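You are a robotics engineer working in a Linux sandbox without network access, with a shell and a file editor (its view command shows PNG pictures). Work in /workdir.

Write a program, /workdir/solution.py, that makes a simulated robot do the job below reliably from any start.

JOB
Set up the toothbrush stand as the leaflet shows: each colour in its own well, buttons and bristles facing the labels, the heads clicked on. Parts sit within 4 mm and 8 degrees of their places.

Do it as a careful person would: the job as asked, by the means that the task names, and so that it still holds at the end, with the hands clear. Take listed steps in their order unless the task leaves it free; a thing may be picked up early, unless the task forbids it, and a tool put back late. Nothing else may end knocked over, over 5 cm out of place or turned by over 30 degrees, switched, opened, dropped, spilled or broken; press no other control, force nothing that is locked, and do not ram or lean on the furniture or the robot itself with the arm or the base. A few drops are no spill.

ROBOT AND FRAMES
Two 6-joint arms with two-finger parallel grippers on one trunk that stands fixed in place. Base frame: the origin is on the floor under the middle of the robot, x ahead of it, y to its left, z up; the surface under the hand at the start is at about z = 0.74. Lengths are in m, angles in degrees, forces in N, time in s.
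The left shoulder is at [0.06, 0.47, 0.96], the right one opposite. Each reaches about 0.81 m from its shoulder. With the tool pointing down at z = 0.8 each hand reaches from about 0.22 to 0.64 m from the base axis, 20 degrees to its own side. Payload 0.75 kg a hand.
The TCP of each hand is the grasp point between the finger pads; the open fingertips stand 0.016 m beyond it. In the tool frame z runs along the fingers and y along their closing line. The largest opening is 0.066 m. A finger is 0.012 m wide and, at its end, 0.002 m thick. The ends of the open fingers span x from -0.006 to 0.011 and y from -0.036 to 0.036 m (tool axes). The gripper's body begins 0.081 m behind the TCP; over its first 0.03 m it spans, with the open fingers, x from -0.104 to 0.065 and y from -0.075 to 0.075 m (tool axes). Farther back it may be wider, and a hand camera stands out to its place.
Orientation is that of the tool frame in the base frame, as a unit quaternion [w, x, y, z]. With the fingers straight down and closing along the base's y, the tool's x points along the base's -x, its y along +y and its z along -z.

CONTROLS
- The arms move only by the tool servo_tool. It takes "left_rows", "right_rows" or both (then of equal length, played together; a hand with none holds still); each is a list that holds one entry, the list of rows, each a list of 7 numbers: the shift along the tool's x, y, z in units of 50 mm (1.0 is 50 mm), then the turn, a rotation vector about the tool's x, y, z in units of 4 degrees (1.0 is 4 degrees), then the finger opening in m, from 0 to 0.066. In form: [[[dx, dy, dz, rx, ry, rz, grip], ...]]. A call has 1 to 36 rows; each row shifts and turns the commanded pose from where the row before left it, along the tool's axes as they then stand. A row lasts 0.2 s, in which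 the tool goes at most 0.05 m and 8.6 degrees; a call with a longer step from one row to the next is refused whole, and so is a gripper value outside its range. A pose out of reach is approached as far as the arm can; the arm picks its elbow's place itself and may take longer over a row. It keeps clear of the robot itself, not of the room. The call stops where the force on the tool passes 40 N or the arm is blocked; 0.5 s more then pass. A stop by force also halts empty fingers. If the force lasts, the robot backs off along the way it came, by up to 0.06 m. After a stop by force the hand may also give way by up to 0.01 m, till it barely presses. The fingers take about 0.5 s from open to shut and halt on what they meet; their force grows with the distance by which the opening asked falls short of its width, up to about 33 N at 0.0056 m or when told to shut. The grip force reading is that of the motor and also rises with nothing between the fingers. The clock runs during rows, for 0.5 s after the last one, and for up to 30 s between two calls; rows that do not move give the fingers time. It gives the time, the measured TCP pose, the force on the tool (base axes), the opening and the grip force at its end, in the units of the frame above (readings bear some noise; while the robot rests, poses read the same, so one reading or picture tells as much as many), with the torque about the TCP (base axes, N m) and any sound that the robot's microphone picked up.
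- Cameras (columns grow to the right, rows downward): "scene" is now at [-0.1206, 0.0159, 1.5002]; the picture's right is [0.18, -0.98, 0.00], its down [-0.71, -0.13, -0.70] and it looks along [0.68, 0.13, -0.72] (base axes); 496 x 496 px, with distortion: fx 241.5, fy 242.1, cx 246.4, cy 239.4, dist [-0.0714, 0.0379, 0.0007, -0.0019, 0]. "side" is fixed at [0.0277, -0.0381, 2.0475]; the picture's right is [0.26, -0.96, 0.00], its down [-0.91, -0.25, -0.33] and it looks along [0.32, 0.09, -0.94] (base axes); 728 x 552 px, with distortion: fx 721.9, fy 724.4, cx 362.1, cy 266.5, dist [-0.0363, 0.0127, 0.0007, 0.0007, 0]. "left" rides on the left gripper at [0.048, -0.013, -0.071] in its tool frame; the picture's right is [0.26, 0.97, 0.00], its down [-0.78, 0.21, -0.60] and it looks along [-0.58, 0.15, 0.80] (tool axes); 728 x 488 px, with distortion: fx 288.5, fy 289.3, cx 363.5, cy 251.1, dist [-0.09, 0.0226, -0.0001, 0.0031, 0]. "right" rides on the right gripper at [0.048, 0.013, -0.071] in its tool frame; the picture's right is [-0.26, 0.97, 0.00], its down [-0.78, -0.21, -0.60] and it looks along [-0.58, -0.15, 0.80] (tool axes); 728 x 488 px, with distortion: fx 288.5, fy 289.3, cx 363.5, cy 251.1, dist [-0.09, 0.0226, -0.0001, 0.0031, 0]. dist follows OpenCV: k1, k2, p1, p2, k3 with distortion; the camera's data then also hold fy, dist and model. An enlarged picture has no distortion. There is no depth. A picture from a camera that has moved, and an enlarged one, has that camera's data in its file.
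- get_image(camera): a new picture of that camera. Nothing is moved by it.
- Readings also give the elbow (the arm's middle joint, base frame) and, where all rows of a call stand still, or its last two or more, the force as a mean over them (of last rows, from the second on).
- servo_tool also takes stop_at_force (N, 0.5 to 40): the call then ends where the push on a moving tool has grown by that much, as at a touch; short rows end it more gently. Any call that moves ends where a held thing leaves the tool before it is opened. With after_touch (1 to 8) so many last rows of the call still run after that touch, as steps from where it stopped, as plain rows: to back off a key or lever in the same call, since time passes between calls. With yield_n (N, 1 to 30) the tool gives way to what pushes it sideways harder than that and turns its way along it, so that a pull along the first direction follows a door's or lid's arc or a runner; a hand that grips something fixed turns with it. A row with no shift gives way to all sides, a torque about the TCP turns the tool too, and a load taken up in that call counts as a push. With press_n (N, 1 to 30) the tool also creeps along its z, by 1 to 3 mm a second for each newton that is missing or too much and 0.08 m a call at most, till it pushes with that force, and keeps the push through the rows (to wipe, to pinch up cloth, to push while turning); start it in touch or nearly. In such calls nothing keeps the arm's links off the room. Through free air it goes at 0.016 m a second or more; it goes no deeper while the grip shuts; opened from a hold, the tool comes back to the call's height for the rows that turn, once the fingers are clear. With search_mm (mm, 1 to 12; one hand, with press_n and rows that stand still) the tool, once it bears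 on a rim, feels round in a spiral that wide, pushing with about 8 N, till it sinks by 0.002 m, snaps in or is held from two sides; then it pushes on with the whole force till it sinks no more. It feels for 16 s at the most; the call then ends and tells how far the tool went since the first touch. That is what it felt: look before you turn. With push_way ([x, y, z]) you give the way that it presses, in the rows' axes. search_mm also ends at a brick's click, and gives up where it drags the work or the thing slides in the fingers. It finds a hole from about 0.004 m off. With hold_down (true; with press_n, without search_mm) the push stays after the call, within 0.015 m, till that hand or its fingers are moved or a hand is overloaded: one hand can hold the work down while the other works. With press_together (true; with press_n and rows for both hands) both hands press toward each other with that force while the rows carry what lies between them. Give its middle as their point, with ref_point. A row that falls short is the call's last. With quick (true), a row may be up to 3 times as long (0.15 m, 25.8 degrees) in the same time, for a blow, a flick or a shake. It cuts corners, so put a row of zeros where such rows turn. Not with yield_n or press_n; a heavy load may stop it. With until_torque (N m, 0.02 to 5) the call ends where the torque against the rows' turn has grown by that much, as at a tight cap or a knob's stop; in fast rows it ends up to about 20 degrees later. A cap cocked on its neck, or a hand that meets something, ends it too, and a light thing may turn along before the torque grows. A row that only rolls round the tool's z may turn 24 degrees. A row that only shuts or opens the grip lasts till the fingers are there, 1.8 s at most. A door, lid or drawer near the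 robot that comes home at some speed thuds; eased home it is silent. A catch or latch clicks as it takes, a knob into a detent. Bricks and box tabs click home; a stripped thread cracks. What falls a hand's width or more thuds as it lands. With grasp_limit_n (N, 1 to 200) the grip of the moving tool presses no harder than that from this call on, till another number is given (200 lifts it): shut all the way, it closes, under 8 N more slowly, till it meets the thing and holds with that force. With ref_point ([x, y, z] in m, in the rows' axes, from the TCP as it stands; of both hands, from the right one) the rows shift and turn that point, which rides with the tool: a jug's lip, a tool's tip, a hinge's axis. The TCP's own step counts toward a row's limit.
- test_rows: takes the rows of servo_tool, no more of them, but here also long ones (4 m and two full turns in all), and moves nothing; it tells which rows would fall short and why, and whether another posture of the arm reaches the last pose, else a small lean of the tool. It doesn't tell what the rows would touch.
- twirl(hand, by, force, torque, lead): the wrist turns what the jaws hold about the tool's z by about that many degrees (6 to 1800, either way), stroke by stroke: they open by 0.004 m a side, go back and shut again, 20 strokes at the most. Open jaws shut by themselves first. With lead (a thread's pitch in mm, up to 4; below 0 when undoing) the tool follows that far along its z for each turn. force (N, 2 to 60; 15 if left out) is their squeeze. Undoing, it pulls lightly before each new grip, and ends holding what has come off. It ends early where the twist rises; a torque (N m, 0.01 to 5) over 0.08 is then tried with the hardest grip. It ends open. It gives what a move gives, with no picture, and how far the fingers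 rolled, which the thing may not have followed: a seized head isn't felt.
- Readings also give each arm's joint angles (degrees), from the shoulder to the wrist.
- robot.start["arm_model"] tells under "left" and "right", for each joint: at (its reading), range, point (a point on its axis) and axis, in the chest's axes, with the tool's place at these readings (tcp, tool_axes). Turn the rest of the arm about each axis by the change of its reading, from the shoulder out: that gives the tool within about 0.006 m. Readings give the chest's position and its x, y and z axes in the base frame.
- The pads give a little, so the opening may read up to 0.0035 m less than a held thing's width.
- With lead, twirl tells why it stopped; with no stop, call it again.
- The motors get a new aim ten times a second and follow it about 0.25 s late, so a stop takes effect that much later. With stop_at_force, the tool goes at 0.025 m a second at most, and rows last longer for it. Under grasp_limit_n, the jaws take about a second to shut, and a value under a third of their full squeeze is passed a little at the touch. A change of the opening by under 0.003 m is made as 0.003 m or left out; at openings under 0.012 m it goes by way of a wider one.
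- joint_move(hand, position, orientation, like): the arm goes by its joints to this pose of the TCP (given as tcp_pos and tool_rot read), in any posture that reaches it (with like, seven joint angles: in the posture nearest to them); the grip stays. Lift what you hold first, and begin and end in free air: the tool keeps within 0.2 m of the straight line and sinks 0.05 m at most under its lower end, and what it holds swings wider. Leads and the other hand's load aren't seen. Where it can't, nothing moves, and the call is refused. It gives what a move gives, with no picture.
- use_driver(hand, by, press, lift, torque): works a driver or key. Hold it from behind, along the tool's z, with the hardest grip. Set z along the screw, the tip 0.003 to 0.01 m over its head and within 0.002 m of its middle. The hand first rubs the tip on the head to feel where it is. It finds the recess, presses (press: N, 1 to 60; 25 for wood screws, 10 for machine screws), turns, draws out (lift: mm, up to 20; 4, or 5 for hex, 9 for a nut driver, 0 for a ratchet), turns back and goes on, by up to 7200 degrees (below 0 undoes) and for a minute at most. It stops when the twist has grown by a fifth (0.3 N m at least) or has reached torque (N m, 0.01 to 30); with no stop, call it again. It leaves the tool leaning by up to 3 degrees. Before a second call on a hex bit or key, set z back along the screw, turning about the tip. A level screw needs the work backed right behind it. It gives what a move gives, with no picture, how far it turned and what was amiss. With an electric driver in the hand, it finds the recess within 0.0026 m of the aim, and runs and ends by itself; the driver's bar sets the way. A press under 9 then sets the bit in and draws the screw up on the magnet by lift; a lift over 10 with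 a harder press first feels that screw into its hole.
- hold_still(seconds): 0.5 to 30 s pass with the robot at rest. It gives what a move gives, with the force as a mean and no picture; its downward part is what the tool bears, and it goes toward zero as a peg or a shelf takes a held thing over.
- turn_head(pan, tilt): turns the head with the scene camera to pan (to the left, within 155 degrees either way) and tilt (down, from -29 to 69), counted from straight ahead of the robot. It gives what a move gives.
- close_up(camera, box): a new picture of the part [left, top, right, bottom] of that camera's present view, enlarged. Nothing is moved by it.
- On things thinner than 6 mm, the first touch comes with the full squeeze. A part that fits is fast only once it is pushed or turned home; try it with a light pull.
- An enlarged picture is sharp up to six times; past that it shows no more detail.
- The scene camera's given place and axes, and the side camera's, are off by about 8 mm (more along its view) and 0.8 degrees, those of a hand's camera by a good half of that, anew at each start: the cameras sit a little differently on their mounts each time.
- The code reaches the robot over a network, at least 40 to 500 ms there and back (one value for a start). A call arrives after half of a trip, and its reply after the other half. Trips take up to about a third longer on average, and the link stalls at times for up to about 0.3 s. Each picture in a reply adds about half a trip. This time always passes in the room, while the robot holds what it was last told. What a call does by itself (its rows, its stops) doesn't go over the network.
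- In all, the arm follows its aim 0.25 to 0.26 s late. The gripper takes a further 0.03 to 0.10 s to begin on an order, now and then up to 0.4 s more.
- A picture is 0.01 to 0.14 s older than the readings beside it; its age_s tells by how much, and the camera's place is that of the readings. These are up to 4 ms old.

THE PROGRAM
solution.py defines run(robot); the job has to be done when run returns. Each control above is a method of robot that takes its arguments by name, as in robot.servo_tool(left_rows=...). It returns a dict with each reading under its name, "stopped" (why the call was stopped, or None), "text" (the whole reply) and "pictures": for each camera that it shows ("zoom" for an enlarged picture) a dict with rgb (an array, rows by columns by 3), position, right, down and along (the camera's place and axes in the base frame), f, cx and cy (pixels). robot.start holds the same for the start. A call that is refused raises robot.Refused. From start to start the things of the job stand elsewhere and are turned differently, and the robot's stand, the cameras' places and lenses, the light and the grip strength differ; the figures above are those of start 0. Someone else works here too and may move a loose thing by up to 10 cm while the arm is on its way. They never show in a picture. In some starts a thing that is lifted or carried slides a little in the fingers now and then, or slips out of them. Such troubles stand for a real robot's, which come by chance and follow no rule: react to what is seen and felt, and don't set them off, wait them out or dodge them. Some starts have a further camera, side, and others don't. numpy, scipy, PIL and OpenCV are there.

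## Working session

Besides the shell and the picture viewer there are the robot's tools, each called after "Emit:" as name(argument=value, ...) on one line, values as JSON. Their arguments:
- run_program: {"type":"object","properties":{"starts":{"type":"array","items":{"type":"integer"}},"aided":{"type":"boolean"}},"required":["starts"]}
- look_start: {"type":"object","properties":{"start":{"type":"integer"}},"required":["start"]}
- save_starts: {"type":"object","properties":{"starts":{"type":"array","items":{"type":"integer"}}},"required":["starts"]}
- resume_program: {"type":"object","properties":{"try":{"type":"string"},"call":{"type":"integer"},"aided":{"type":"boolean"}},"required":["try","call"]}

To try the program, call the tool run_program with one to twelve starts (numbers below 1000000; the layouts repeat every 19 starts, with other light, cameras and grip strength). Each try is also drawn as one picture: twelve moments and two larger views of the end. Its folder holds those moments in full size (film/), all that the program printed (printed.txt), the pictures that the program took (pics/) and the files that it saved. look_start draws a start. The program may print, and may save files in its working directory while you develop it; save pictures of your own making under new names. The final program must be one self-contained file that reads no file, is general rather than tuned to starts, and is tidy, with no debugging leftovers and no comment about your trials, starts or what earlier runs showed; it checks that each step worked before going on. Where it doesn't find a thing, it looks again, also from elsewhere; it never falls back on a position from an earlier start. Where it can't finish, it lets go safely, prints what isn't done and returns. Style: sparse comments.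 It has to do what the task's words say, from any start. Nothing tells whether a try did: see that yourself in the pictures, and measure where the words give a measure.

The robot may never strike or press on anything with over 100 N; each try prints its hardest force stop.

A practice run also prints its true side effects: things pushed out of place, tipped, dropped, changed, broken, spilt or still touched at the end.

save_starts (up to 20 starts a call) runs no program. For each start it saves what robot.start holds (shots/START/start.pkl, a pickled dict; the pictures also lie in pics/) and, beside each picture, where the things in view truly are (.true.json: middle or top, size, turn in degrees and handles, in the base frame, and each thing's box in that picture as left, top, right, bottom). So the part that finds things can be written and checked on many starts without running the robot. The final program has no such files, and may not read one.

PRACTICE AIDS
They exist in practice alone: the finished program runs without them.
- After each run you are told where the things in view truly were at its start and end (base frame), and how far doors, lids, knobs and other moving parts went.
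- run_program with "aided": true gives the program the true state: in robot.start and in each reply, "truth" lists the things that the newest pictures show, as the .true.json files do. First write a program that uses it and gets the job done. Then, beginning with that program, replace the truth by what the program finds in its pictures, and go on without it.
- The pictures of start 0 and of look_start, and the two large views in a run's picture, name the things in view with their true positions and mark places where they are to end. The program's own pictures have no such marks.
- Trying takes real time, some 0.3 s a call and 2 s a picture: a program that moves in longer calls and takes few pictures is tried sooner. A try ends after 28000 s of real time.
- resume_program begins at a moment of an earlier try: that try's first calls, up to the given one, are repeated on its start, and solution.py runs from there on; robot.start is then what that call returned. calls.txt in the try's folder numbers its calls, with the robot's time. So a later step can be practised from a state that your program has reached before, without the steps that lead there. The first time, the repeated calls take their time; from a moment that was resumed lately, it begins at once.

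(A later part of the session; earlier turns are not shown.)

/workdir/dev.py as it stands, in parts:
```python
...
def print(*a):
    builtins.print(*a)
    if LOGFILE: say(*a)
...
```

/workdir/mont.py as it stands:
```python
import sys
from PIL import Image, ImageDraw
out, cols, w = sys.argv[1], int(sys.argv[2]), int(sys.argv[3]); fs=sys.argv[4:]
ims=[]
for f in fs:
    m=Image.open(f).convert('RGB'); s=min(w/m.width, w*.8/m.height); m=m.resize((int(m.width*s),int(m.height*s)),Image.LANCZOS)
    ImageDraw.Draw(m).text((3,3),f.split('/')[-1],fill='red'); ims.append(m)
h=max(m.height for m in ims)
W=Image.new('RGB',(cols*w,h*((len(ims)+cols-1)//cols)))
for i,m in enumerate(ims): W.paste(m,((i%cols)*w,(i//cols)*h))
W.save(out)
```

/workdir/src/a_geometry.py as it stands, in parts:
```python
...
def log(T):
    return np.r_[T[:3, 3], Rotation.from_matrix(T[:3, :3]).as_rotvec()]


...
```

```bash
cd /workdir && sed -n '662,744p' runs/027_start49/log.txt | cut -c1-130; echo ...; sed -n '1003,1012p' runs/027_start49/log.txt | cut -c1-130
```

```text
TAKE hood left tilt 30 cost 0.1 call 880 t 1402 
    m 171 left hood: NO q0.39 s4 n84 d0.0 true[45.7 12.3  0.  -0. ]
Setback: the hood is not where it was
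  LOSE hood call 883 pic 171
    f 173 scene hood: q0.76 n82 at [670.8 149.8 754. ] lean 90 true[72.8 13.8 14.  -0. ] 2s
TAKE hood right tilt 50 cost 0.7 call 889 t 1416 
    m 176 right hood: q0.88 s4 n76 LOOSE1 d0.1 true[ 0.2  4.9  0.  -0. ]
    m 177 right hood: q0.93 s2 n84 d0.1 true[ 0.1  4.8  0.  -0. ]
    width 0.0273
    m 178 right hood: q0.85 s3 n79 d3.2 true[-0.6  4.5  1.1 -0. ]
    m 179 left green handle: q0.89 s0 n44 d0.0 true[ 0.7  4.4  0.1 -1.2]
    m 179 left head: q0.95 s2 n105 d0.1 true[0.3 5.1 0.5 3.4]
    m 179 left green ring: q0.92 s1 n37 d0.1 true[0.2 4.3 0.4 0. ]
    m 179 left hood: q0.82 s10 n72 d2.2 true[ 0.6  0.9 -1.  -0. ]
    m 178 right hood: q0.83 s1 n82 d0.1 true[ 0.6  0.8 -1.  -0. ]
       line [ 0.6  0.6 92.   0.1  0.2 -0.1]
       creep [-1.   0.2 83.7 -0.2  0.1  0.2]
       settle [ 0.2  0.1 83.5  0.1 -0.1 -0.1]
       creep [ 1.7 -1.9 76.2 -0.1 -0.1 -0.3]
       line [-1.2 -1.5 58.2 -0.2  0.3 -0.1]
       line [ 0.1 -0.3 40.7 -0.1  0.  -0.1]
       line [-0.7 -0.7 24.2 -0.3  0.2  0.1]
    m 180 right hood: q0.84 s1 n82 LOOSE1 d0.5 true[-0.   3.3  2.  -0. ]
    m 181 left green handle: q0.88 s0 n64 d0.0 true[ 0.5  4.3  0.1 -1.1]
    m 181 left green ring: q0.92 s3 n37 d0.1 true[-0.3  4.2  0.3  0. ]
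    m 181 left hood: q0.89 s6 n72 LOOSE1 d1.2 true[-0.9  3.8  1.3 -0. ]
    m 180 right hood: q0.83 s1 n83 d0.1 true[-0.9  3.8  1.3 -0. ]
       line [-0.3  0.5 21.4  0.3  0.  -0.1]
       creep [ 1.3 -0.9 12.  -0.2  0.   0.2]
       settle [ 1.2  0.7 11.8  0.1 -0.2 -0.2]
       creep [ 0.4  1.3  6.5  0.4 -0.2 -0. ]
       line [ 0.9  2.5  6.4  0.8 -0.5  0. ]
       line [ 1.6  3.6  6.2  1.2 -0.7  0.1]
       line [ 0.9  3.7 20.2  1.1 -0.6  0.2]
    m 182 right hood: q0.69 s3 n83 LOOSE1 d0.6 true[ 1.4  6.9  1.5 -0. ]
    m 183 left green handle: q0.88 s0 n72 LOOSE1 d0.0 true[ 0.6  3.1  0.1 -1.1]
    m 183 left green ring: q0.78 s1 n37 d0.2 true[-0.3  4.1  0.3  0. ]
    m 183 left hood: q0.92 s2 n72 LOOSE2 d4.0 true[-0.7  3.6  1.  -0. ]
    m 182 right hood: q0.88 s3 n76 d0.5 true[-0.6  3.1  1.  -0. ]
       line [-1.3 -0.2 17.1 -0.4  0.2  0.2]
       creep [-0.4  0.8 14.5  0.2 -0.1  0.1]
       settle [ 0.  -0.4 12.7  0.2 -0.  -0.2]
       creep [ 0.4  0.6  7.2  0.3 -0.1 -0. ]
       line [ 0.9  1.7  6.4  0.7 -0.5 -0.1]
       line [ 2.7  2.3  6.7  1.2 -0.7 -0.3]
       line [ 2.2  1.7 22.1  1.1 -0.6 -0.2]
    m 184 right hood: q0.92 s8 n74 d3.1 true[-0.3  3.   1.5 -0. ]
    m 185 left green handle: q0.87 s1 n67 d0.1 true[ 0.7  3.1  0.1 -1. ]
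    m 185 left green ring: q0.78 s1 n37 d0.2 true[-0.3  4.   0.3  0. ]
    m 185 left hood: q0.89 s0 n73 LOOSE1 d0.3 true[-1.6  3.3  1.4 -0. ]
    m 184 right hood: q0.95 s1 n74 d0.1 true[-1.6  3.2  1.5 -0. ]
       line [ 0.5 -2.3 17.5 -0.2  0.2 -0.3]
       creep [ 0.1 -1.3 12.6 -0.3  0.2 -0.1]
       settle [ 0.1 -1.3 12.6 -0.3  0.2 -0.1]
       creep [ 0.1  0.1  7.1  0.7 -0.2 -0.1]
       line [ 0.   1.4  6.7  0.7 -0.6  0.4]
       line [ 1.2  1.3  6.   1.1 -0.8  0.1]
       line [ 0.7  1.3 21.4  1.  -0.6 -0. ]
    m 186 right hood: q0.82 s4 n73 LOOSE1 d1.8 true[-0.   4.8  1.3 -0. ]
    m 187 left green handle: q0.87 s0 n68 d0.0 true[ 0.7  3.1  0.1 -1.1]
    m 187 left green ring: q0.73 s3 n37 d0.3 true[-0.4  4.7  0.3  0. ]
    m 187 left hood: q0.88 s9 n73 LOOSE1 d0.8 true[-0.6  4.2  1.4 -0. ]
    m 186 right hood: q0.71 s1 n73 d0.0 true[-0.6  4.2  1.4 -0. ]
       line [-0.4  0.7 19.9  0.3  0.  -0.2]
       creep [ 0.3  0.7 11.9  0.   0.2  0.1]
       settle [ 1.4 -0.1 10.8  0.1  0.   0.1]
       creep [ 1.7 -0.2  7.3  0.1 -0.4 -0. ]
       line [ 1.4  0.9  6.3  0.7 -0.6 -0.1]
       line [ 2.1  1.8  6.2  1.1 -0.8  0.2]
       line [ 2.3  1.5 21.4  1.  -0.6  0.2]
    m 188 right hood: q0.82 s4 n71 d1.9 true[ 0.1  4.   0.9 -0. ]
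    m 189 left green handle: q0.85 s1 n66 LOOSE1 d0.1 true[ 0.9  3.3  0.1 -1.1]
    m 189 left green ring: q0.84 s1 n37 d0.3 true[-0.1  3.9  0.2  0. ]
    m 189 left hood: q0.89 s4 n73 d0.5 true[-0.1  3.7  1.2 -0. ]
    m 188 right hood: q0.82 s0 n71 d0.0 true[-0.1  3.7  1.2 -0. ]
       line [-0.2  1.3 20.6  0.3 -0.  -0. ]
       creep [-1.   0.6 13.3  0.  -0.1  0.1]
       settle [-1.   0.6 13.3  0.  -0.1  0.1]
       creep [-0.4  2.1  6.6  0.3 -0.2  0.1]
       line [ 0.1  3.2  6.4  0.8 -0.6  0.2]
       line [ 0.6  4.   6.4  1.2 -0.7  0. ]
       line [ 0.7  4.3 96.7  1.3 -0.7  0.2]
Setback: the hood does not go in
...
Setback: no way for the right arm
    m 255 right hood: q0.85 s0 n60 LOOSE1 d0.7 true[-0.2  3.8  0.2 -0. ]
    m 256 left hood: q0.80 s4 n64 LOOSE1 d1.2 true[ 0.9  4.8 -4.2 -0. ]
    m 255 right hood: q0.90 s0 n60 d0.1 true[ 0.8  4.9 -4.3 -0. ]
       line [ 1.8 -0.2 14.2 -0.2  0.5  0.2]
  REFUSED 1325 joint_move it found no way there; nothing moved
  REFUSED 1326 joint_move it found no way there; nothing moved
  REFUSED 1327 joint_move it found no way there; nothing moved
       creep [ 4.  -0.4  7.7 -0.4  0.8  0.3]
       settle [ 7.   1.7  9.   0.4 -0.2  0.3]
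```

```bash
cd /workdir/runs/027_start49 && python3 ../../mont.py /tmp/m.jpg 3 620 o180.jpg o181.jpg o182.jpg o183.jpg o001.jpg o173.jpg && sed -n '1113,1162p' log.txt | cut -c1-120
```

```text
Traceback (most recent call last):
  File "/workdir/runs/027_start49/../../mont.py", line 6, in <module>
    m=Image.open(f).convert('RGB'); s=min(w/m.width, w*.8/m.height); m=m.resize((int(m.width*s),int(m.height*s)),Image.LANCZOS)
      ~~~~~~~~~~^^^
FileNotFoundError: [Errno 2] No such file or directory: 'o001.jpg'
```

View /tmp/m.jpg

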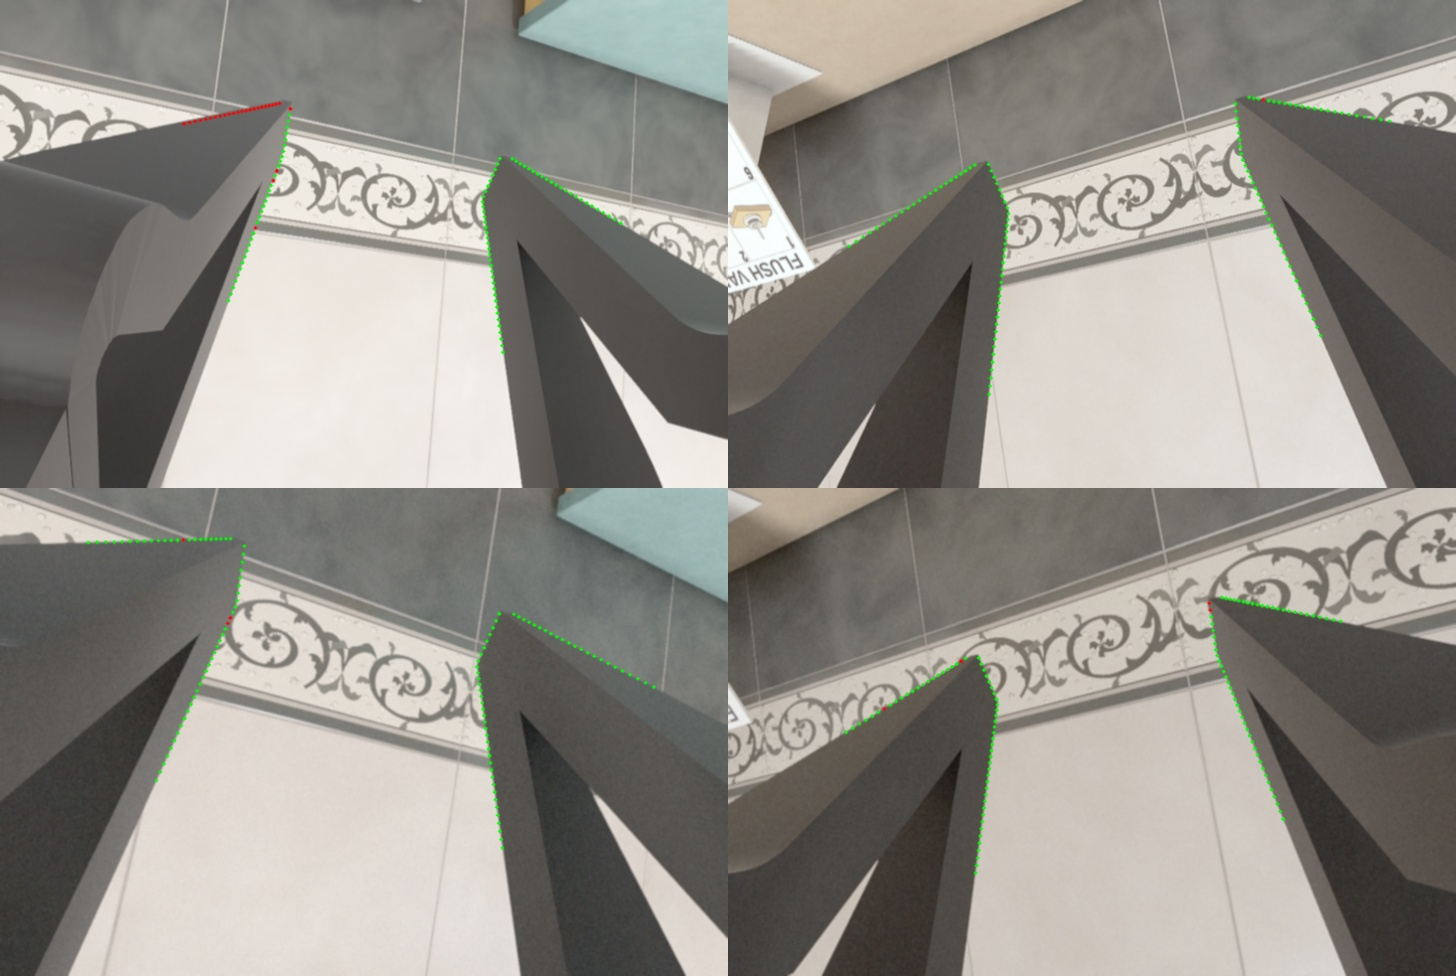

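```bash
cd /workdir/runs/027_start49 && ls o00*.jpg o17*.jpg | tr '\n' ' '; python3 ../../mont.py /tmp/m.jpg 2 760 o180.jpg o181.jpg o182.jpg o183.jpg && sed -n '1113,1162p' log.txt | cut -c1-120
```

```text
o000.jpg o002.jpg o003.jpg o004.jpg o006.jpg o007.jpg o009.jpg o171.jpg o174.jpg o176.jpg o177.jpg o178.jpg o179.jpg TAKE hood left tilt 40 cost 0.3 call 1459 t 2150 
    m 283 left block: q1.00 s1 n31 d0.1 true[   2.9    3.7    0.  -179.6]
    m 283 left hood: q0.88 s3 n84 d0.3 true[ 2.3  2.6  0.  -0. ]
    m 284 left hood: q0.76 s6 n84 LOOSE1 d0.1 true[ 2.3  2.7  0.  -0. ]
    width 0.0282
    m 285 left head: q0.71 s1 n34 d0.4 true[-1.1  3.2  0.3  2.4]
    m 285 left hood: q0.86 s1 n83 LOOSE1 d0.6 true[-0.9  2.5  1.  -0. ]
    m 286 right green handle: q1.00 s1 n19 d0.1 true[-1.6  1.4  0.3 -2.9]
    m 286 right head: q0.99 s11 n96 d0.2 true[-1.1  3.3  0.3  1.6]
    m 286 right green ring: q0.95 s1 n38 d0.1 true[-0.3  4.5  0.3  0. ]
    m 286 right hood: q0.95 s2 n64 d0.8 true[-0.8  2.3  0.8 -0. ]
    m 285 left hood: q0.86 s0 n84 d0.0 true[-0.8  2.3  0.8 -0. ]
       line [-0.4 -2.3 87.2  0.3  0.4  0.1]
       creep [-0.2 -2.4 87.8 -0.1 -0.1 -0.1]
       settle [-0.1 -1.8 86.3 -0.2 -0.3  0.3]
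       creep [-0.6 -1.8 78.  -0.1 -0.2  0.4]
       line [-1.8 -1.5 56.1  0.   0.3  0.3]
       line [-1.  -1.6 42.7 -0.1  0.1  0.2]
       line [ 0.3 -0.9 24.1 -0.   0.   0.1]
    m 287 left green handle: q0.94 s1 n17 d0.1 true[-1.9  1.4  0.4 -3.7]
    m 287 left green ring: q0.71 s1 n31 LOOSE1 d0.1 true[-0.4  4.4  0.4  0. ]
    m 287 left hood: q0.86 s0 n84 LOOSE1 d0.2 true[-1.   2.8  1.3 -0. ]
    m 288 right green handle: q1.00 s1 n26 d0.0 true[-1.9  1.4  0.4 -3.7]
    m 288 right green ring: q0.95 s1 n38 d0.0 true[-0.5  4.4  0.4  0. ]
    m 288 right hood: q0.92 s0 n60 d0.2 true[-1.   2.9  1.1 -0. ]
    m 287 left hood: q0.83 s0 n84 d0.0 true[-1.   2.9  1.1 -0. ]
       line [ 0.1 -0.8 19.3  0.1  0.   0. ]
       creep [-1.  -1.2 10.9  0.   0.1 -0. ]
       settle [-0.5 -0.2 10.   0.   0.1 -0.1]
       creep [ 1.6  1.4  8.9  0.3 -0.3 -0.1]
       line [ 0.6  1.5 22.4  0.4 -0.3  0.3]
    m 289 left green handle: q0.86 s2 n14 d0.1 true[-1.   2.4  0.4 -2.7]
    m 289 left green ring: q0.68 s2 n28 d0.2 true[0.3 5.3 0.5 0. ]
    m 289 left hood: q0.83 s2 n84 d1.1 true[-1.4  3.   1.7 -0. ]
    m 290 right green handle: q0.96 s1 n26 d0.0 true[-1.1  2.4  0.4 -2.8]
    m 290 right green ring: q0.97 s4 n38 d0.2 true[-0.   5.1  0.5  0. ]
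    m 290 right hood: q0.97 s1 n59 d0.4 true[-1.5  3.1  1.2 -0. ]
    m 289 left hood: q0.83 s1 n84 d0.1 true[-1.6  3.1  1.2 -0. ]
       line [-0.2  0.7 21.1  0.2  0.  -0. ]
       creep [-0.  -0.7 14.3 -0.1 -0.3  0. ]
       settle [-0.  -0.7 14.3 -0.1 -0.3  0. ]
       creep [ 0.7 -0.3  8.2  0.  -0.3  0.2]
       line [ 1.9  1.5  4.   0.4 -0.7 -0.1]
       line [ 0.5  0.8 -3.2 -0.1 -0.2 -0. ]
    m 291 left hood: q0.72 s7 n83 d0.1 true[ 0.3  4.6 -2.8 -0. ]
    m 292 left green handle: q0.75 s8 n32 d0.3 true[-0.3  3.3  0.4  0.9]
    m 292 left hood: q0.73 s11 n84 d1.4 true[ 0.7  5.1 -0.1 -0. ]
    m 293 right green handle: q0.79 s2 n14 LOOSE1 d0.1 true[-0.3  3.4  0.4  1. ]
    m 293 right hood: q0.96 s9 n82 d0.8 true[ 0.1  4.4  0.4 -0. ]
  PUT hood [-0.3 -0.9 -0.   0.5 -0.3  4.8]   true[ 0.1  4.4  0.4 -0. ] 
```

View /tmp/m.jpg

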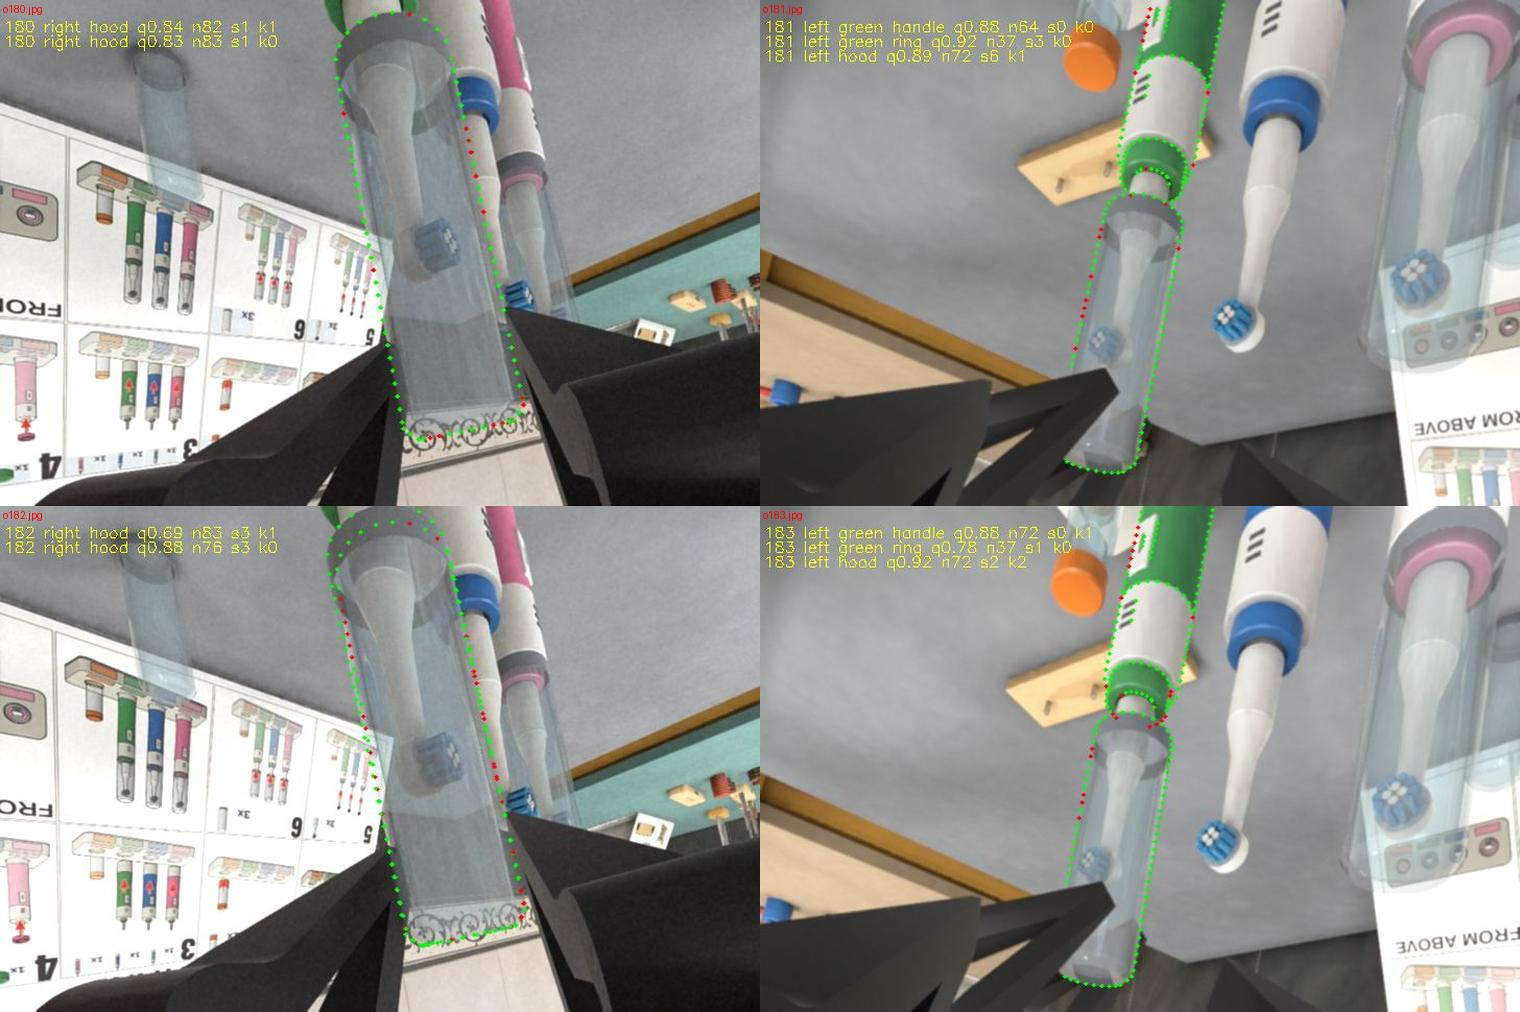

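```bash
cd /workdir && cat > gates.py <<'EOF'
import sys,re,glob,numpy as np
for d in sorted(glob.glob(f'runs/{sys.argv[1]}_start*')):
    out=[];cur=None
    for l in open(d+'/log.txt'):
        if l.startswith('TAKE'):
            m=re.match(r'TAKE (.*) (left|right) tilt (\d+)',l); cur=[m[1].split()[-1][:4]+m[2][0].upper()+m[3]+'r'*('RELAY' in l),0]; out.append(cur)
        if cur and 'settle' in l: cur[1]+=1
    print(d[9:],' '.join(f"{n}{'+%d'%(k-(2 if n[:4] in('ring','hood') and n[-1]!='r' else 1)) if k>(2 if n[:4] in('ring','hood') and n[-1]!='r' else 1) else ''}" for n,k in out))
EOF
python3 gates.py 027; for s in 39 42 45 52; do echo == $s; awk '/^TAKE hood/{p=1} /^TAKE (timer|pink|blue|green|head)/{p=0} p&&/creep|line|settle|PUT|TAKE/' runs/027_start$s/log.txt | sed -E 's/^ +//; s/ +/ /g' | awk '/TAKE|PUT/{print; next} {gsub(/\[ ?/,"");if ($4<20) printf "%s(%s,%s,%s) ", substr($1,1,1),$2,$3,$4}' | cut -c1-260; done
```

```text
start39 timeR30 handL20+1 handL15 handL15+1 ringL15 ringL20 ringL15 headL25 headL35 headR40 hoodL30 hoodR65 hoodR35r hoodL35
start42 timeR25 handL20 handL20 handL15+1 ringL15 ringL20 ringL25 headL35 headL40 headR45 hoodL30+1 hoodR35r hoodL35 hoodR50
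start43 timeL25 hoodL40r handL15 handL15+1 handL15 ringL15 ringL15 ringL15 headL55 headL40r headL30 headR35r headL30 hoodL40 hoodL50 hoodR30r hoodL30
start44 timeL25 handL20+3 handL20 handL15 ringL15 ringL15 ringL15 headL20 headL30 headL30 hoodL30 hoodL25+2 hoodR65
start45 timeL35 handL30 handL20 handL20 ringL15 ringL25 ringL35 headL45 headR35r headL35 headR35r headL40 hoodL45 hoodL35 hoodL30+2
start47 timeL25 hoodL40r handL25+1 handL20+3 handL15 ringL25 ringL15 ringL15+1 headR25r+1 headL30 headR25r headL30 headR25r headL35 hoodL40 hoodL30 hoodL30
start48 timeR40 handL20 handL15+4 handL20+1 ringL15 ringL15 ringL15 headL30 headL30 headL50 hoodL35 hoodL35 hoodL45
start49 timeL25+1 handL15 handL20+4 handL15+1 ringL15 ringL10 ringL15 headL30 headR55+11 headL30 headR40+2 hoodL35 hoodL30 hoodR50+35 hoodL40+1
start50 timeL25+1 handL20 handL15 handL15 ringL15 ringL15 ringL15 ringL15 headL55 headL35r headL30 headR40 hoodL35 hoodR55 hoodR50
start51 timeL30 handL20+3 handL15+1 handL20 ringL15 ringL15 ringL20 headL30 headL25 headL30 hoodL35 hoodL30 hoodR30r+1 hoodL35
start52 timeR30 handL15 handL15 handL15 ringR45 ringL15 ringL15 headL35r headL30 headL35r headL30 headR40 hoodL30 hoodL25 hoodL30+1
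start53 timeR45 handL25 handL30+3 handL20 ringL15 ringL30 ringL10 headL25 headL30 headL30 hoodL30 hoodL55 hoodR35r hoodL35
== 39
TAKE hood left tilt 30 cost 0.0 call 533 t 889 
c(0.4,-0.1,12.9) s(0.4,-0.1,12.9) c(-1.1,0.6,4.2) l(0.5,-0.9,0.3) PUT hood [ 0.2 0.1 -0.2 0.1 0.1 -0.6] true[-1.9 3.2 -0. -0. ] 
TAKE hood right tilt 65 cost 3.5 call 587 t 968 
l(-3.3,0.7,19.7) c(-0.5,-0.3,12.3) s(-0.5,-0.3,12.3) c(0.9,-0.3,5.4) l(0.7,-0.8,1.4) PUT hood [-0. -0.4 0.4 0.1 -0. 0.7] true[-2.9 3.3 0.6 0. ] 
TAKE hood right tilt 35 cost 5.1 call 638 t 1045 RELAY
l(0.1,0.5,10.5) c(-0.3,1.1,3.7) s(-0.4,0.5,2.3) c(-0.8,0.2,0.7) l(0.5,1.,0.7) PUT hood [ 0.7 0.2 0. 0. -0. -0. ] true[-3.4 1.5 0. 0. ] 
TAKE hood left tilt 35 cost 0.1 call 674 t 1114 
c(-0.3,0.1,13.) s(-0.3,0.1,13.) c(-0.4,0.6,4.8) l(0.6,0.3,0.3) PUT hood [ 0.1 0.4 -0.5 0.1 0.1 -0.6] true[-3. 4.3 -0.4 0. ] 
== 42
TAKE hood left tilt 30 cost 0.4 call 524 t 968 
c(-0.7,0.3,11.7) s(-0.4,-0.,11.4) c(0.,-0.3,5.8) l(0.2,-1.2,2.7) l(-0.4,-4.4,-0.2) l(0.6,-0.3,19.9) c(0.8,-1.,13.4) s(-0.8,0.2,10.) c(-0.7,0.2,6.) l(-0.7,-0.3,2.2) PUT hood [ 0.1 -0.4 -0.3 0.2 0. -0.2] true[ 1.4 -1.5 -0.2 0. ] 
TAKE hood right tilt 35 cost 5.2 call 591 t 1072 RELAY
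l(1.8,0.4,11.3) c(-0.5,-1.3,1.7) s(-0.,0.,0.9) c(0.2,-0.1,0.9) l(0.6,0.5,1.8) PUT hood [ 0.1 0.1 0. -0. -0. 0.1] true[ 1. -1.9 0. -0. ] 
TAKE hood left tilt 35 cost 0.2 call 631 t 1148 
l(0.1,-1.3,16.2) c(-1.6,1.1,14.) s(-0.,0.7,10.2) c(1.1,0.2,5.5) l(-0.1,0.3,1.6) PUT hood [-0.2 0.1 -0.3 -0. -0.4 -1.7] true[ 1.8 -0.2 -0.3 -0. ] 
TAKE hood right tilt 50 cost 0.6 call 683 t 1240 
l(-1.2,-0.1,18.9) c(-0.4,0.5,10.5) s(-0.4,0.5,10.5) c(0.1,-0.5,5.2) l(0.8,-0.6,0.3) PUT hood [ 0.9 -0.5 -0.8 0.7 0.9 -0.3] true[ 2.2 -0.2 -0.8 0. ] 
== 45
TAKE hood left tilt 45 cost 1.1 call 586 t 1266 
l(-0.1,1.1,19.7) c(1.1,-0.3,12.6) s(0.7,0.4,10.9) c(-1.7,0.,4.) l(-1.1,-0.,0.9) PUT hood [-0.1 0. -0.7 -0.1 -0.1 -0.8] true[ 9.3 -3.3 -0.6 -0. ] 
TAKE hood left tilt 35 cost 0.2 call 640 t 1371 
l(0.4,0.9,18.9) c(0.2,0.3,12.5) s(0.2,0.3,12.5) c(-0.8,0.5,3.8) l(-0.3,-0.1,0.4) PUT hood [-0. -0.8 0.3 2.7 -1. -3.1] true[ 8.4 -2.9 0.7 -0. ] 
TAKE hood left tilt 30 cost 0.0 call 693 t 1471 
l(0.8,-0.2,18.5) c(-0.1,0.2,11.9) s(-0.1,0.2,11.9) c(1.,-1.8,9.) c(-0.6,-0.3,11.2) s(-0.6,-0.3,11.2) c(-0.1,0.5,4.5) l(0.2,0.8,2.6) l(3.3,-1.2,0.5) c(0.1,-0.2,11.) s(0.4,-1.2,11.8) c(-0.2,0.,5.7) l(0.1,0.1,3.4) l(0.7,-0.2,0.9) PUT hood [ 0.2 -0.3 -1. 0.2 0.1 -
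== 52
TAKE hood left tilt 30 cost 0.1 call 588 t 1287 
l(0.,0.3,18.3) c(0.6,0.7,10.3) s(-0.5,-0.4,13.) c(-1.4,-0.8,7.7) l(-1.5,-0.8,3.) l(-2.8,-0.1,0.1) PUT hood [-0.7 -0.3 0.3 0.2 -0.1 1.1] true[-2.4 2.9 0.9 0. ] 
TAKE hood left tilt 25 cost 0.1 call 643 t 1396 
l(-1.4,0.4,19.1) c(0.7,0.,12.6) s(0.7,0.,12.6) c(0.8,-0.2,5.4) l(1.,-0.3,0.6) PUT hood [ 0.7 -0.2 0.1 -0. -0.1 0.5] true[-2.6 2.3 0.6 0. ] 
TAKE hood left tilt 30 cost 0.2 call 693 t 1490 
l(-0.,0.2,19.7) c(0.6,0.3,13.3) s(0.6,0.3,13.3) c(2.7,0.4,8.8) l(-0.6,-1.8,17.5) c(0.4,0.2,12.6) s(0.4,0.2,12.6) c(-0.1,0.2,4.5) l(0.5,-0.6,0.3) PUT hood [ 0.3 -0.7 -0.1 -0. 0.1 1.2] true[-2.1 2.1 0.1 -0. ] 
```

```bash
cd /workdir && cat > seq.py <<'EOF'
import sys,re
run,kind=sys.argv[1],sys.argv[2]; zmax=float(sys.argv[3]) if len(sys.argv)>3 else 99
p=False
for l in open(f'runs/{run}/log.txt'):
    if l.startswith('TAKE'):
        p=kind in l
        if p: print('\n'+l.strip())
    elif p:
        m=re.match(r'\s+(line|creep|settle|push) \[([^\]]*)\]',l)
        if m:
            v=m[2].split()
            if float(v[2])<zmax: print(f"{m[1][0]}({v[0]},{v[1]},{v[2]})",end=' ')
        m=re.match(r'\s+m (\d+) (\w+) (.*): .*d([\d.]+) true\[([^\]]*)\]',l)
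        if m and (kind in m[3] or 'stand' in m[3]): print(f"<{m[2][0]}{m[3].split()[-1][0]} {','.join(m[5].split()[:3])}>",end=' ')
        if 'Setback' in l or 'PUT' in l: print(l.strip()[:40],end=' ')
EOF
python3 seq.py 027_start48 handle | sed -n '4,5p' | cut -c1-1800; python3 seq.py 027_start44 handle | sed -n '2,3p' | cut -c1-1600;  python3 seq.py 027_start53 handle | sed -n '4,5p' | cut -c1-1600
```

```text
TAKE blue handle left tilt 15 cost 0.1 call 144 t 272
<lh -0.4,-0.7,0.> <lh -0.1,-0.2,-0.> <lh -0.,-0.3,-0.> <ls -2.3,-1.5,-0.> <lh -1.3,-1.6,0.9> <rs -2.3,-1.6,-0.> <rh -2.,-1.4,1.5> <lh -1.9,-1.4,1.5> l(0.8,-0.1,29.1) c(0.2,-0.6,23.1) s(0.2,-0.6,23.1) c(2.9,1.1,18.) l(3.,0.2,33.3) <ls -2.2,-1.5,-0.> <lh -2.4,-0.4,1.1> <rs -2.3,-1.7,-0.> <rh -2.5,-0.7,1.4> <lh -2.5,-0.7,1.4> l(-0.1,0.4,28.9) c(-0.7,-0.8,23.2) s(-0.1,-0.2,21.9) c(2.2,1.,18.1) l(1.8,0.9,34.7) <ls -2.3,-1.6,-0.> <lh -1.6,-0.9,0.7> <rs -2.3,-1.6,-0.> <rh -1.6,-1.,0.9> <lh -1.6,-1.,0.9> l(0.7,-1.,30.7) c(1.,-2.1,23.2) s(0.1,-0.6,22.) c(3.,0.2,19.2) l(3.3,1.3,35.2) <ls -2.2,-1.6,-0.> <lh -2.1,-1.3,0.4> <rs -2.2,-1.7,-0.> <rh -2.1,-1.5,0.7> <lh -2.1,-1.5,0.7> l(1.7,1.2,31.7) c(1.,1.2,23.8) s(1.,1.2,23.8) c(3.3,1.4,18.4) l(2.7,1.2,34.3) <ls -2.3,-1.7,-0.> <lh -2.8,-0.8,1.2> <rs -2.3,-1.7,-0.> <rh -2.8,-0.9,1.3> <lh -2.8,-0.9,1.3> l(-1.3,-0.5,29.2) c(-1.3,-0.8,21.9) s(-1.3,-0.8,21.9) c(-0.6,-0.1,16.7) l(-0.7,-0.1,0.7) <lh -1.1,-1.3,0.9> <ls -2.2,-1.5,-0.> <lh -1.7,-1.6,0.2> <rh -1.4,-1.3,0.2> PUT blue handle [ 0.   0.1  0.2 -0.3 -0. <lh -0.5,-0.6,0.1> <lh -0.6,-0.6,0.1> 
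TAKE green handle left tilt 20 cost 0.0 call 88 t 187
<ls 3.3,0.3,-0.> <lh 3.8,1.1,0.1> <lh 3.7,1.1,0.1> <ls 3.6,0.4,-0.> <lh 3.7,1.1,0.9> <rs 3.5,0.2,-0.> <rh 3.7,2.4,1.8> <lh 3.7,2.3,1.8> l(-0.4,-1.3,28.9) c(0.,-0.,23.4) s(0.,-0.,23.4) c(2.5,-1.5,17.9) l(0.9,1.2,30.5) <ls 3.4,0.3,-0.> <lh 2.3,1.9,1.7> <rs 3.3,0.2,-0.> <rh 2.4,2.,1.1> <lh 2.4,2.,1.1> l(-0.8,1.9,27.5) c(-0.2,-0.4,22.9) s(-0.2,-0.4,22.9) c(1.8,-2.2,18.7) l(-1.8,-2.3,33.3) <ls 3.4,0.3,-0.> <lh 2.1,1.6,1.4> <rs 3.3,0.2,-0.> <rh 2.,1.3,1.3> <lh 2.,1.4,1.3> l(-1.,-1.3,30.9) c(-1.8,1.,22.6) s(-1.,-0.9,23.1) c(3.,-3.1,20.4) l(1.4,-2.7,32.9) <ls 3.3,0.3,-0.> <lh 3.2,1.2,0.8> <rs 3.3,0.3,-0.> <rh 3.2,1.3,1.> <lh 3.3,1.3,1.> l(2.6,-0.7,31.7) c(1.,0.2,23.4) s(1.,0.2,23.4) c(0.6,-0.2,15.7) l(1.2,-0.8,0.9) <lh 4.4,0.5,0.8> <ls 3.2,0.6,-0.> <lh 3.4,1.2,0.2> <rh 3.5,1.4,0.2> PUT green handle [ 0.4 -0.2  0.2 -0.1  0 <lh 2.8,2.2,0.> <lh 2.9,2.3,0.> 
TAKE blue handle left tilt 30 cost 0.4 call 138 t 301
<lh 2.8,2.6,-0.> <lh 1.7,2.9,0.> <lh 1.6,2.8,0.> <ls 2.3,0.7,-0.1> <lh 1.2,0.1,1.> <rs 2.2,0.6,-0.1> <rh 2.5,0.6,0.8> <lh 2.6,0.6,0.8> l(-1.6,0.2,26.9) c(-0.8,0.,22.9) s(-0.8,0.,22.9) c(3.1,0.8,18.9) l(3.9,0.,35.8) <ls 2.6,0.4,-0.1> <lh 2.1,1.6,1.5> <rs 2.4,0.2,-0.1> <rh 1.,1.4,1.7> <lh 1.,1.5,1.7> l(1.3,-2.,29.7) c(0.8,-0.6,22.7) s(-1.,-1.4,21.1) c(0.4,2.5,19.1) l(-0.4,2.8,34.6) <ls 2.6,0.2,-0.1> <lh 2.,0.8,0.9> <rs 2.5,0.1,-0.1> <rh 2.,0.6,1.1> <lh 2.,0.7,1.1> l(0.2,0.1,31.6) c(0.1,-0.6,22.7) s(0.1,-0.6,22.7) c(4.,0.9,19.7) l(4.5,1.5,34.3) <ls 2.5,0.1,-0.1> <lh 0.7,0.6,1.6> <rs 2.4,0.1,-0.1> <rh 0.8,0.5,1.> <lh 0.8,0.5,0.9> l(0.8,-0.1,29.7) c(0.6,0.8,23.1) s(0.6,0.8,23.1) c(0.3,1.1,15.8) l(0.1,1.,0.9) <lh 3.2,0.3,0.8> <ls 2.5,0.5,-0.1> <lh 2.3,0.5,0.5> <rh 2.3,0.6,0.5> PUT blue handle [ 0.2  0.2  0.5 -0.2 -0. <lh 2.6,2.4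,0.> <lh 2.6,2.3,0.> 
```

```bash
cd /workdir && cat > slides.py <<'EOF'
import sys,re,glob,numpy as np
for d in sorted(glob.glob(f'runs/{sys.argv[1]}_start*')):
    out=[];name=None;held=False
    for l in open(d+'/log.txt'):
        m=re.match(r'TAKE (.*) (left|right) tilt (\d+)',l)
        if m: name,side,held,k=m[1],m[2],False,0
        if 'width' in l: held=True
        if 'PUT' in l: held=False
        m=re.match(r'\s+m (\d+) (\w+) (.*): (.*) d([\d.]+)',l)
        if m and name and m[3]==name:
            if held:
                k+=1
                if float(m[5])>float(sys.argv[2]) or 'NO' in m[4] or 'UNSURE' in m[4]: out.append(f"{name.split()[-1]}#{k}@{m[1]}{m[2][0]}:{m[5]}"+('NO' if 'NO' in m[4] else 'UN' if 'UNS' in m[4] else ''))
            elif float(m[5])>6: out.append(f"[{name} {m[1]} {m[5]}]")
    print(d[9:],' '.join(out))
EOF
python3 slides.py 027 3.0; cat runs/027_start50/calls.txt | sed -n '372,380p' | cut -c1-200; ls runs/027_start50 | grep -v "^o[0-9]\|^state" 
```

```text
start39 handle#4@46l:4.4
start42 hood#1@136l:4.3 hood#2@137r:5.1
start43 timer#1@25l:3.2 hood#2@34r:3.9 handle#4@44l:3.4
start44 [hood 117 13.8] hood#8@133r:3.5
start45 timer#1@23l:3.4 handle#1@41l:0.0NO handle#2@42r:18.1
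start47 timer#4@26l:4.1 handle#7@44l:3.7
start48 handle#4@36l:3.1 handle#13@51l:3.2
start49 head#6@112l:3.6 head#1@151r:3.2 hood#1@163l:4.2 hood#2@164r:5.5 hood#1@178r:3.2 hood#8@183l:4.0 hood#10@184r:3.1 hood#38@205l:3.6
start50 timer#4@27l:5.5 timer#8@30l:4.9 hood#2@142l:3.2
start51 handle#7@36l:4.4
start52 timer#4@27r:5.0 hood#1@138l:3.6
start53 handle#10@48l:3.6 [hood 127 7.4] hood#2@130r:3.6 hood#7@133l:0.0UN
372 653.6 s joint_move
373 653.7 s close_up
374 656.3 s servo_tool
375 657.1 s joint_move
376 657.2 s close_up
377 665.2 s servo_tool
378 668.8 s servo_tool
379 669.6 s joint_move
380 669.6 s close_up
calls.txt
film
film.png
log.txt
pics
printed.txt
solution.py
trace.pkl
```

```bash
cd /workdir && grep -n -B8 -A22 "m 41 left" runs/027_start45/log.txt | cut -c1-120 | sed -n '1,36p'; cd runs/027_start45;  python3 ../../mont.py /tmp/m.jpg 2 700 o041.jpg o042.jpg
```

```text
125-    front 38 blue handle [-84.   14.6  14.6]
126-    m 38 left blue handle: q0.99 s1 n166 d0.1 true[ 8.5 -2.7  0.  -0.5]
127-TAKE blue handle left tilt 20 cost 0.0 call 133 t 322 
128-    m 39 left blue ring: q0.87 s1 n38 d0.2 true[ 8.4 -3.3 -0.  -0. ]
129-    m 39 left blue handle: q0.91 s2 n163 d0.1 true[ 8.7 -2.9  0.  -0.8]
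130-    m 40 left blue handle: q0.91 s6 n163 d0.2 true[ 8.5 -2.9  0.  -0.9]
131-    front 40 blue handle [0.  6.5 0. ]
132-    width 0.0266
133:    m 41 left stand: q0.91 s1 n92 d0.1 true[ 8.  -3.  -0.   0.1]
134:    m 41 left blue handle: NO q0.36 s6 n152 d0.0 true[11.8 -3.7 19.5 -4.9]
135-    m 42 right stand: q0.91 s3 n153 d0.2 true[ 7.9 -3.2 -0.   0.1]
136-    m 42 right blue handle: q0.92 s18 n39 LOOSE3 d18.1 true[ 7.2 -4.1  1.9 -4.8]
137:    m 41 left blue handle: q0.91 s3 n152 d0.7 true[ 6.5 -4.4  2.  -1.4]
138-       line [-1.  -0.3 29.   0.2  0.1 -0.2]
139-       creep [-1.9  0.8 22.9  0.1  0.4 -0.2]
140-       settle [-0.4 -0.3 22.3 -0.1  0.1 -0. ]
141-       creep [ 0.5  0.4 14.5  0.1 -0.1  0. ]
142-       line [ 0.5  1.5  1.6  0.3 -0.1  0.2]
143-    m 43 left blue handle: q0.91 s10 n138 d0.3 true[ 8.6 -3.2  1.4 -1.5]
144-    m 44 left stand: q0.80 s0 n102 d0.0 true[ 7.8 -3.1 -0.   0.1]
145-    m 44 left blue handle: q0.90 s2 n143 LOOSE1 d0.4 true[ 7.8 -2.9  0.3 -1.3]
146-    m 45 left blue handle: q0.97 s12 n153 d0.2 true[ 7.6 -2.8  0.1 -0.6]
147-    front 45 blue handle [ 0. 15.  0.]
148-  PUT blue handle [ 0.1  0.1  0.1 -0.1 -0.1  1.3] askew 1.3  true[ 7.6 -2.8  0.1 -0.6] 
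149-    m 47 left pink handle: q0.89 s3 n128 d0.1 true[ 8.2 -3.4  0.  44. ]
150-    front 47 pink handle [-48.   10.5  10.5]
151-    m 47 left pink handle: q0.90 s1 n141 d0.1 true[ 8.2 -3.4  0.  -0.8]
152-TAKE pink handle left tilt 20 cost 0.0 call 179 t 427 
153-    m 48 left pink ring: q1.00 s0 n38 d0.0 true[ 7.6 -3.2  0.   0. ]
154-    m 48 left blue ring: q0.89 s0 n38 d0.0 true[ 8.  -3.3 -0.  -0. ]
155-    m 48 left pink handle: q0.91 s2 n161 d0.1 true[ 8.  -3.5  0.  -0.9]
156-    m 49 left pink handle: q0.86 s3 n163 d0.1 true[ 8.1 -3.4  0.  -1.1]
157-    front 49 pink handle [0.  7.3 0. ]
158-    width 0.0269
159-    m 50 left stand: q1.00 s3 n113 d0.2 true[ 7.7 -3.  -0.   0.1]
```

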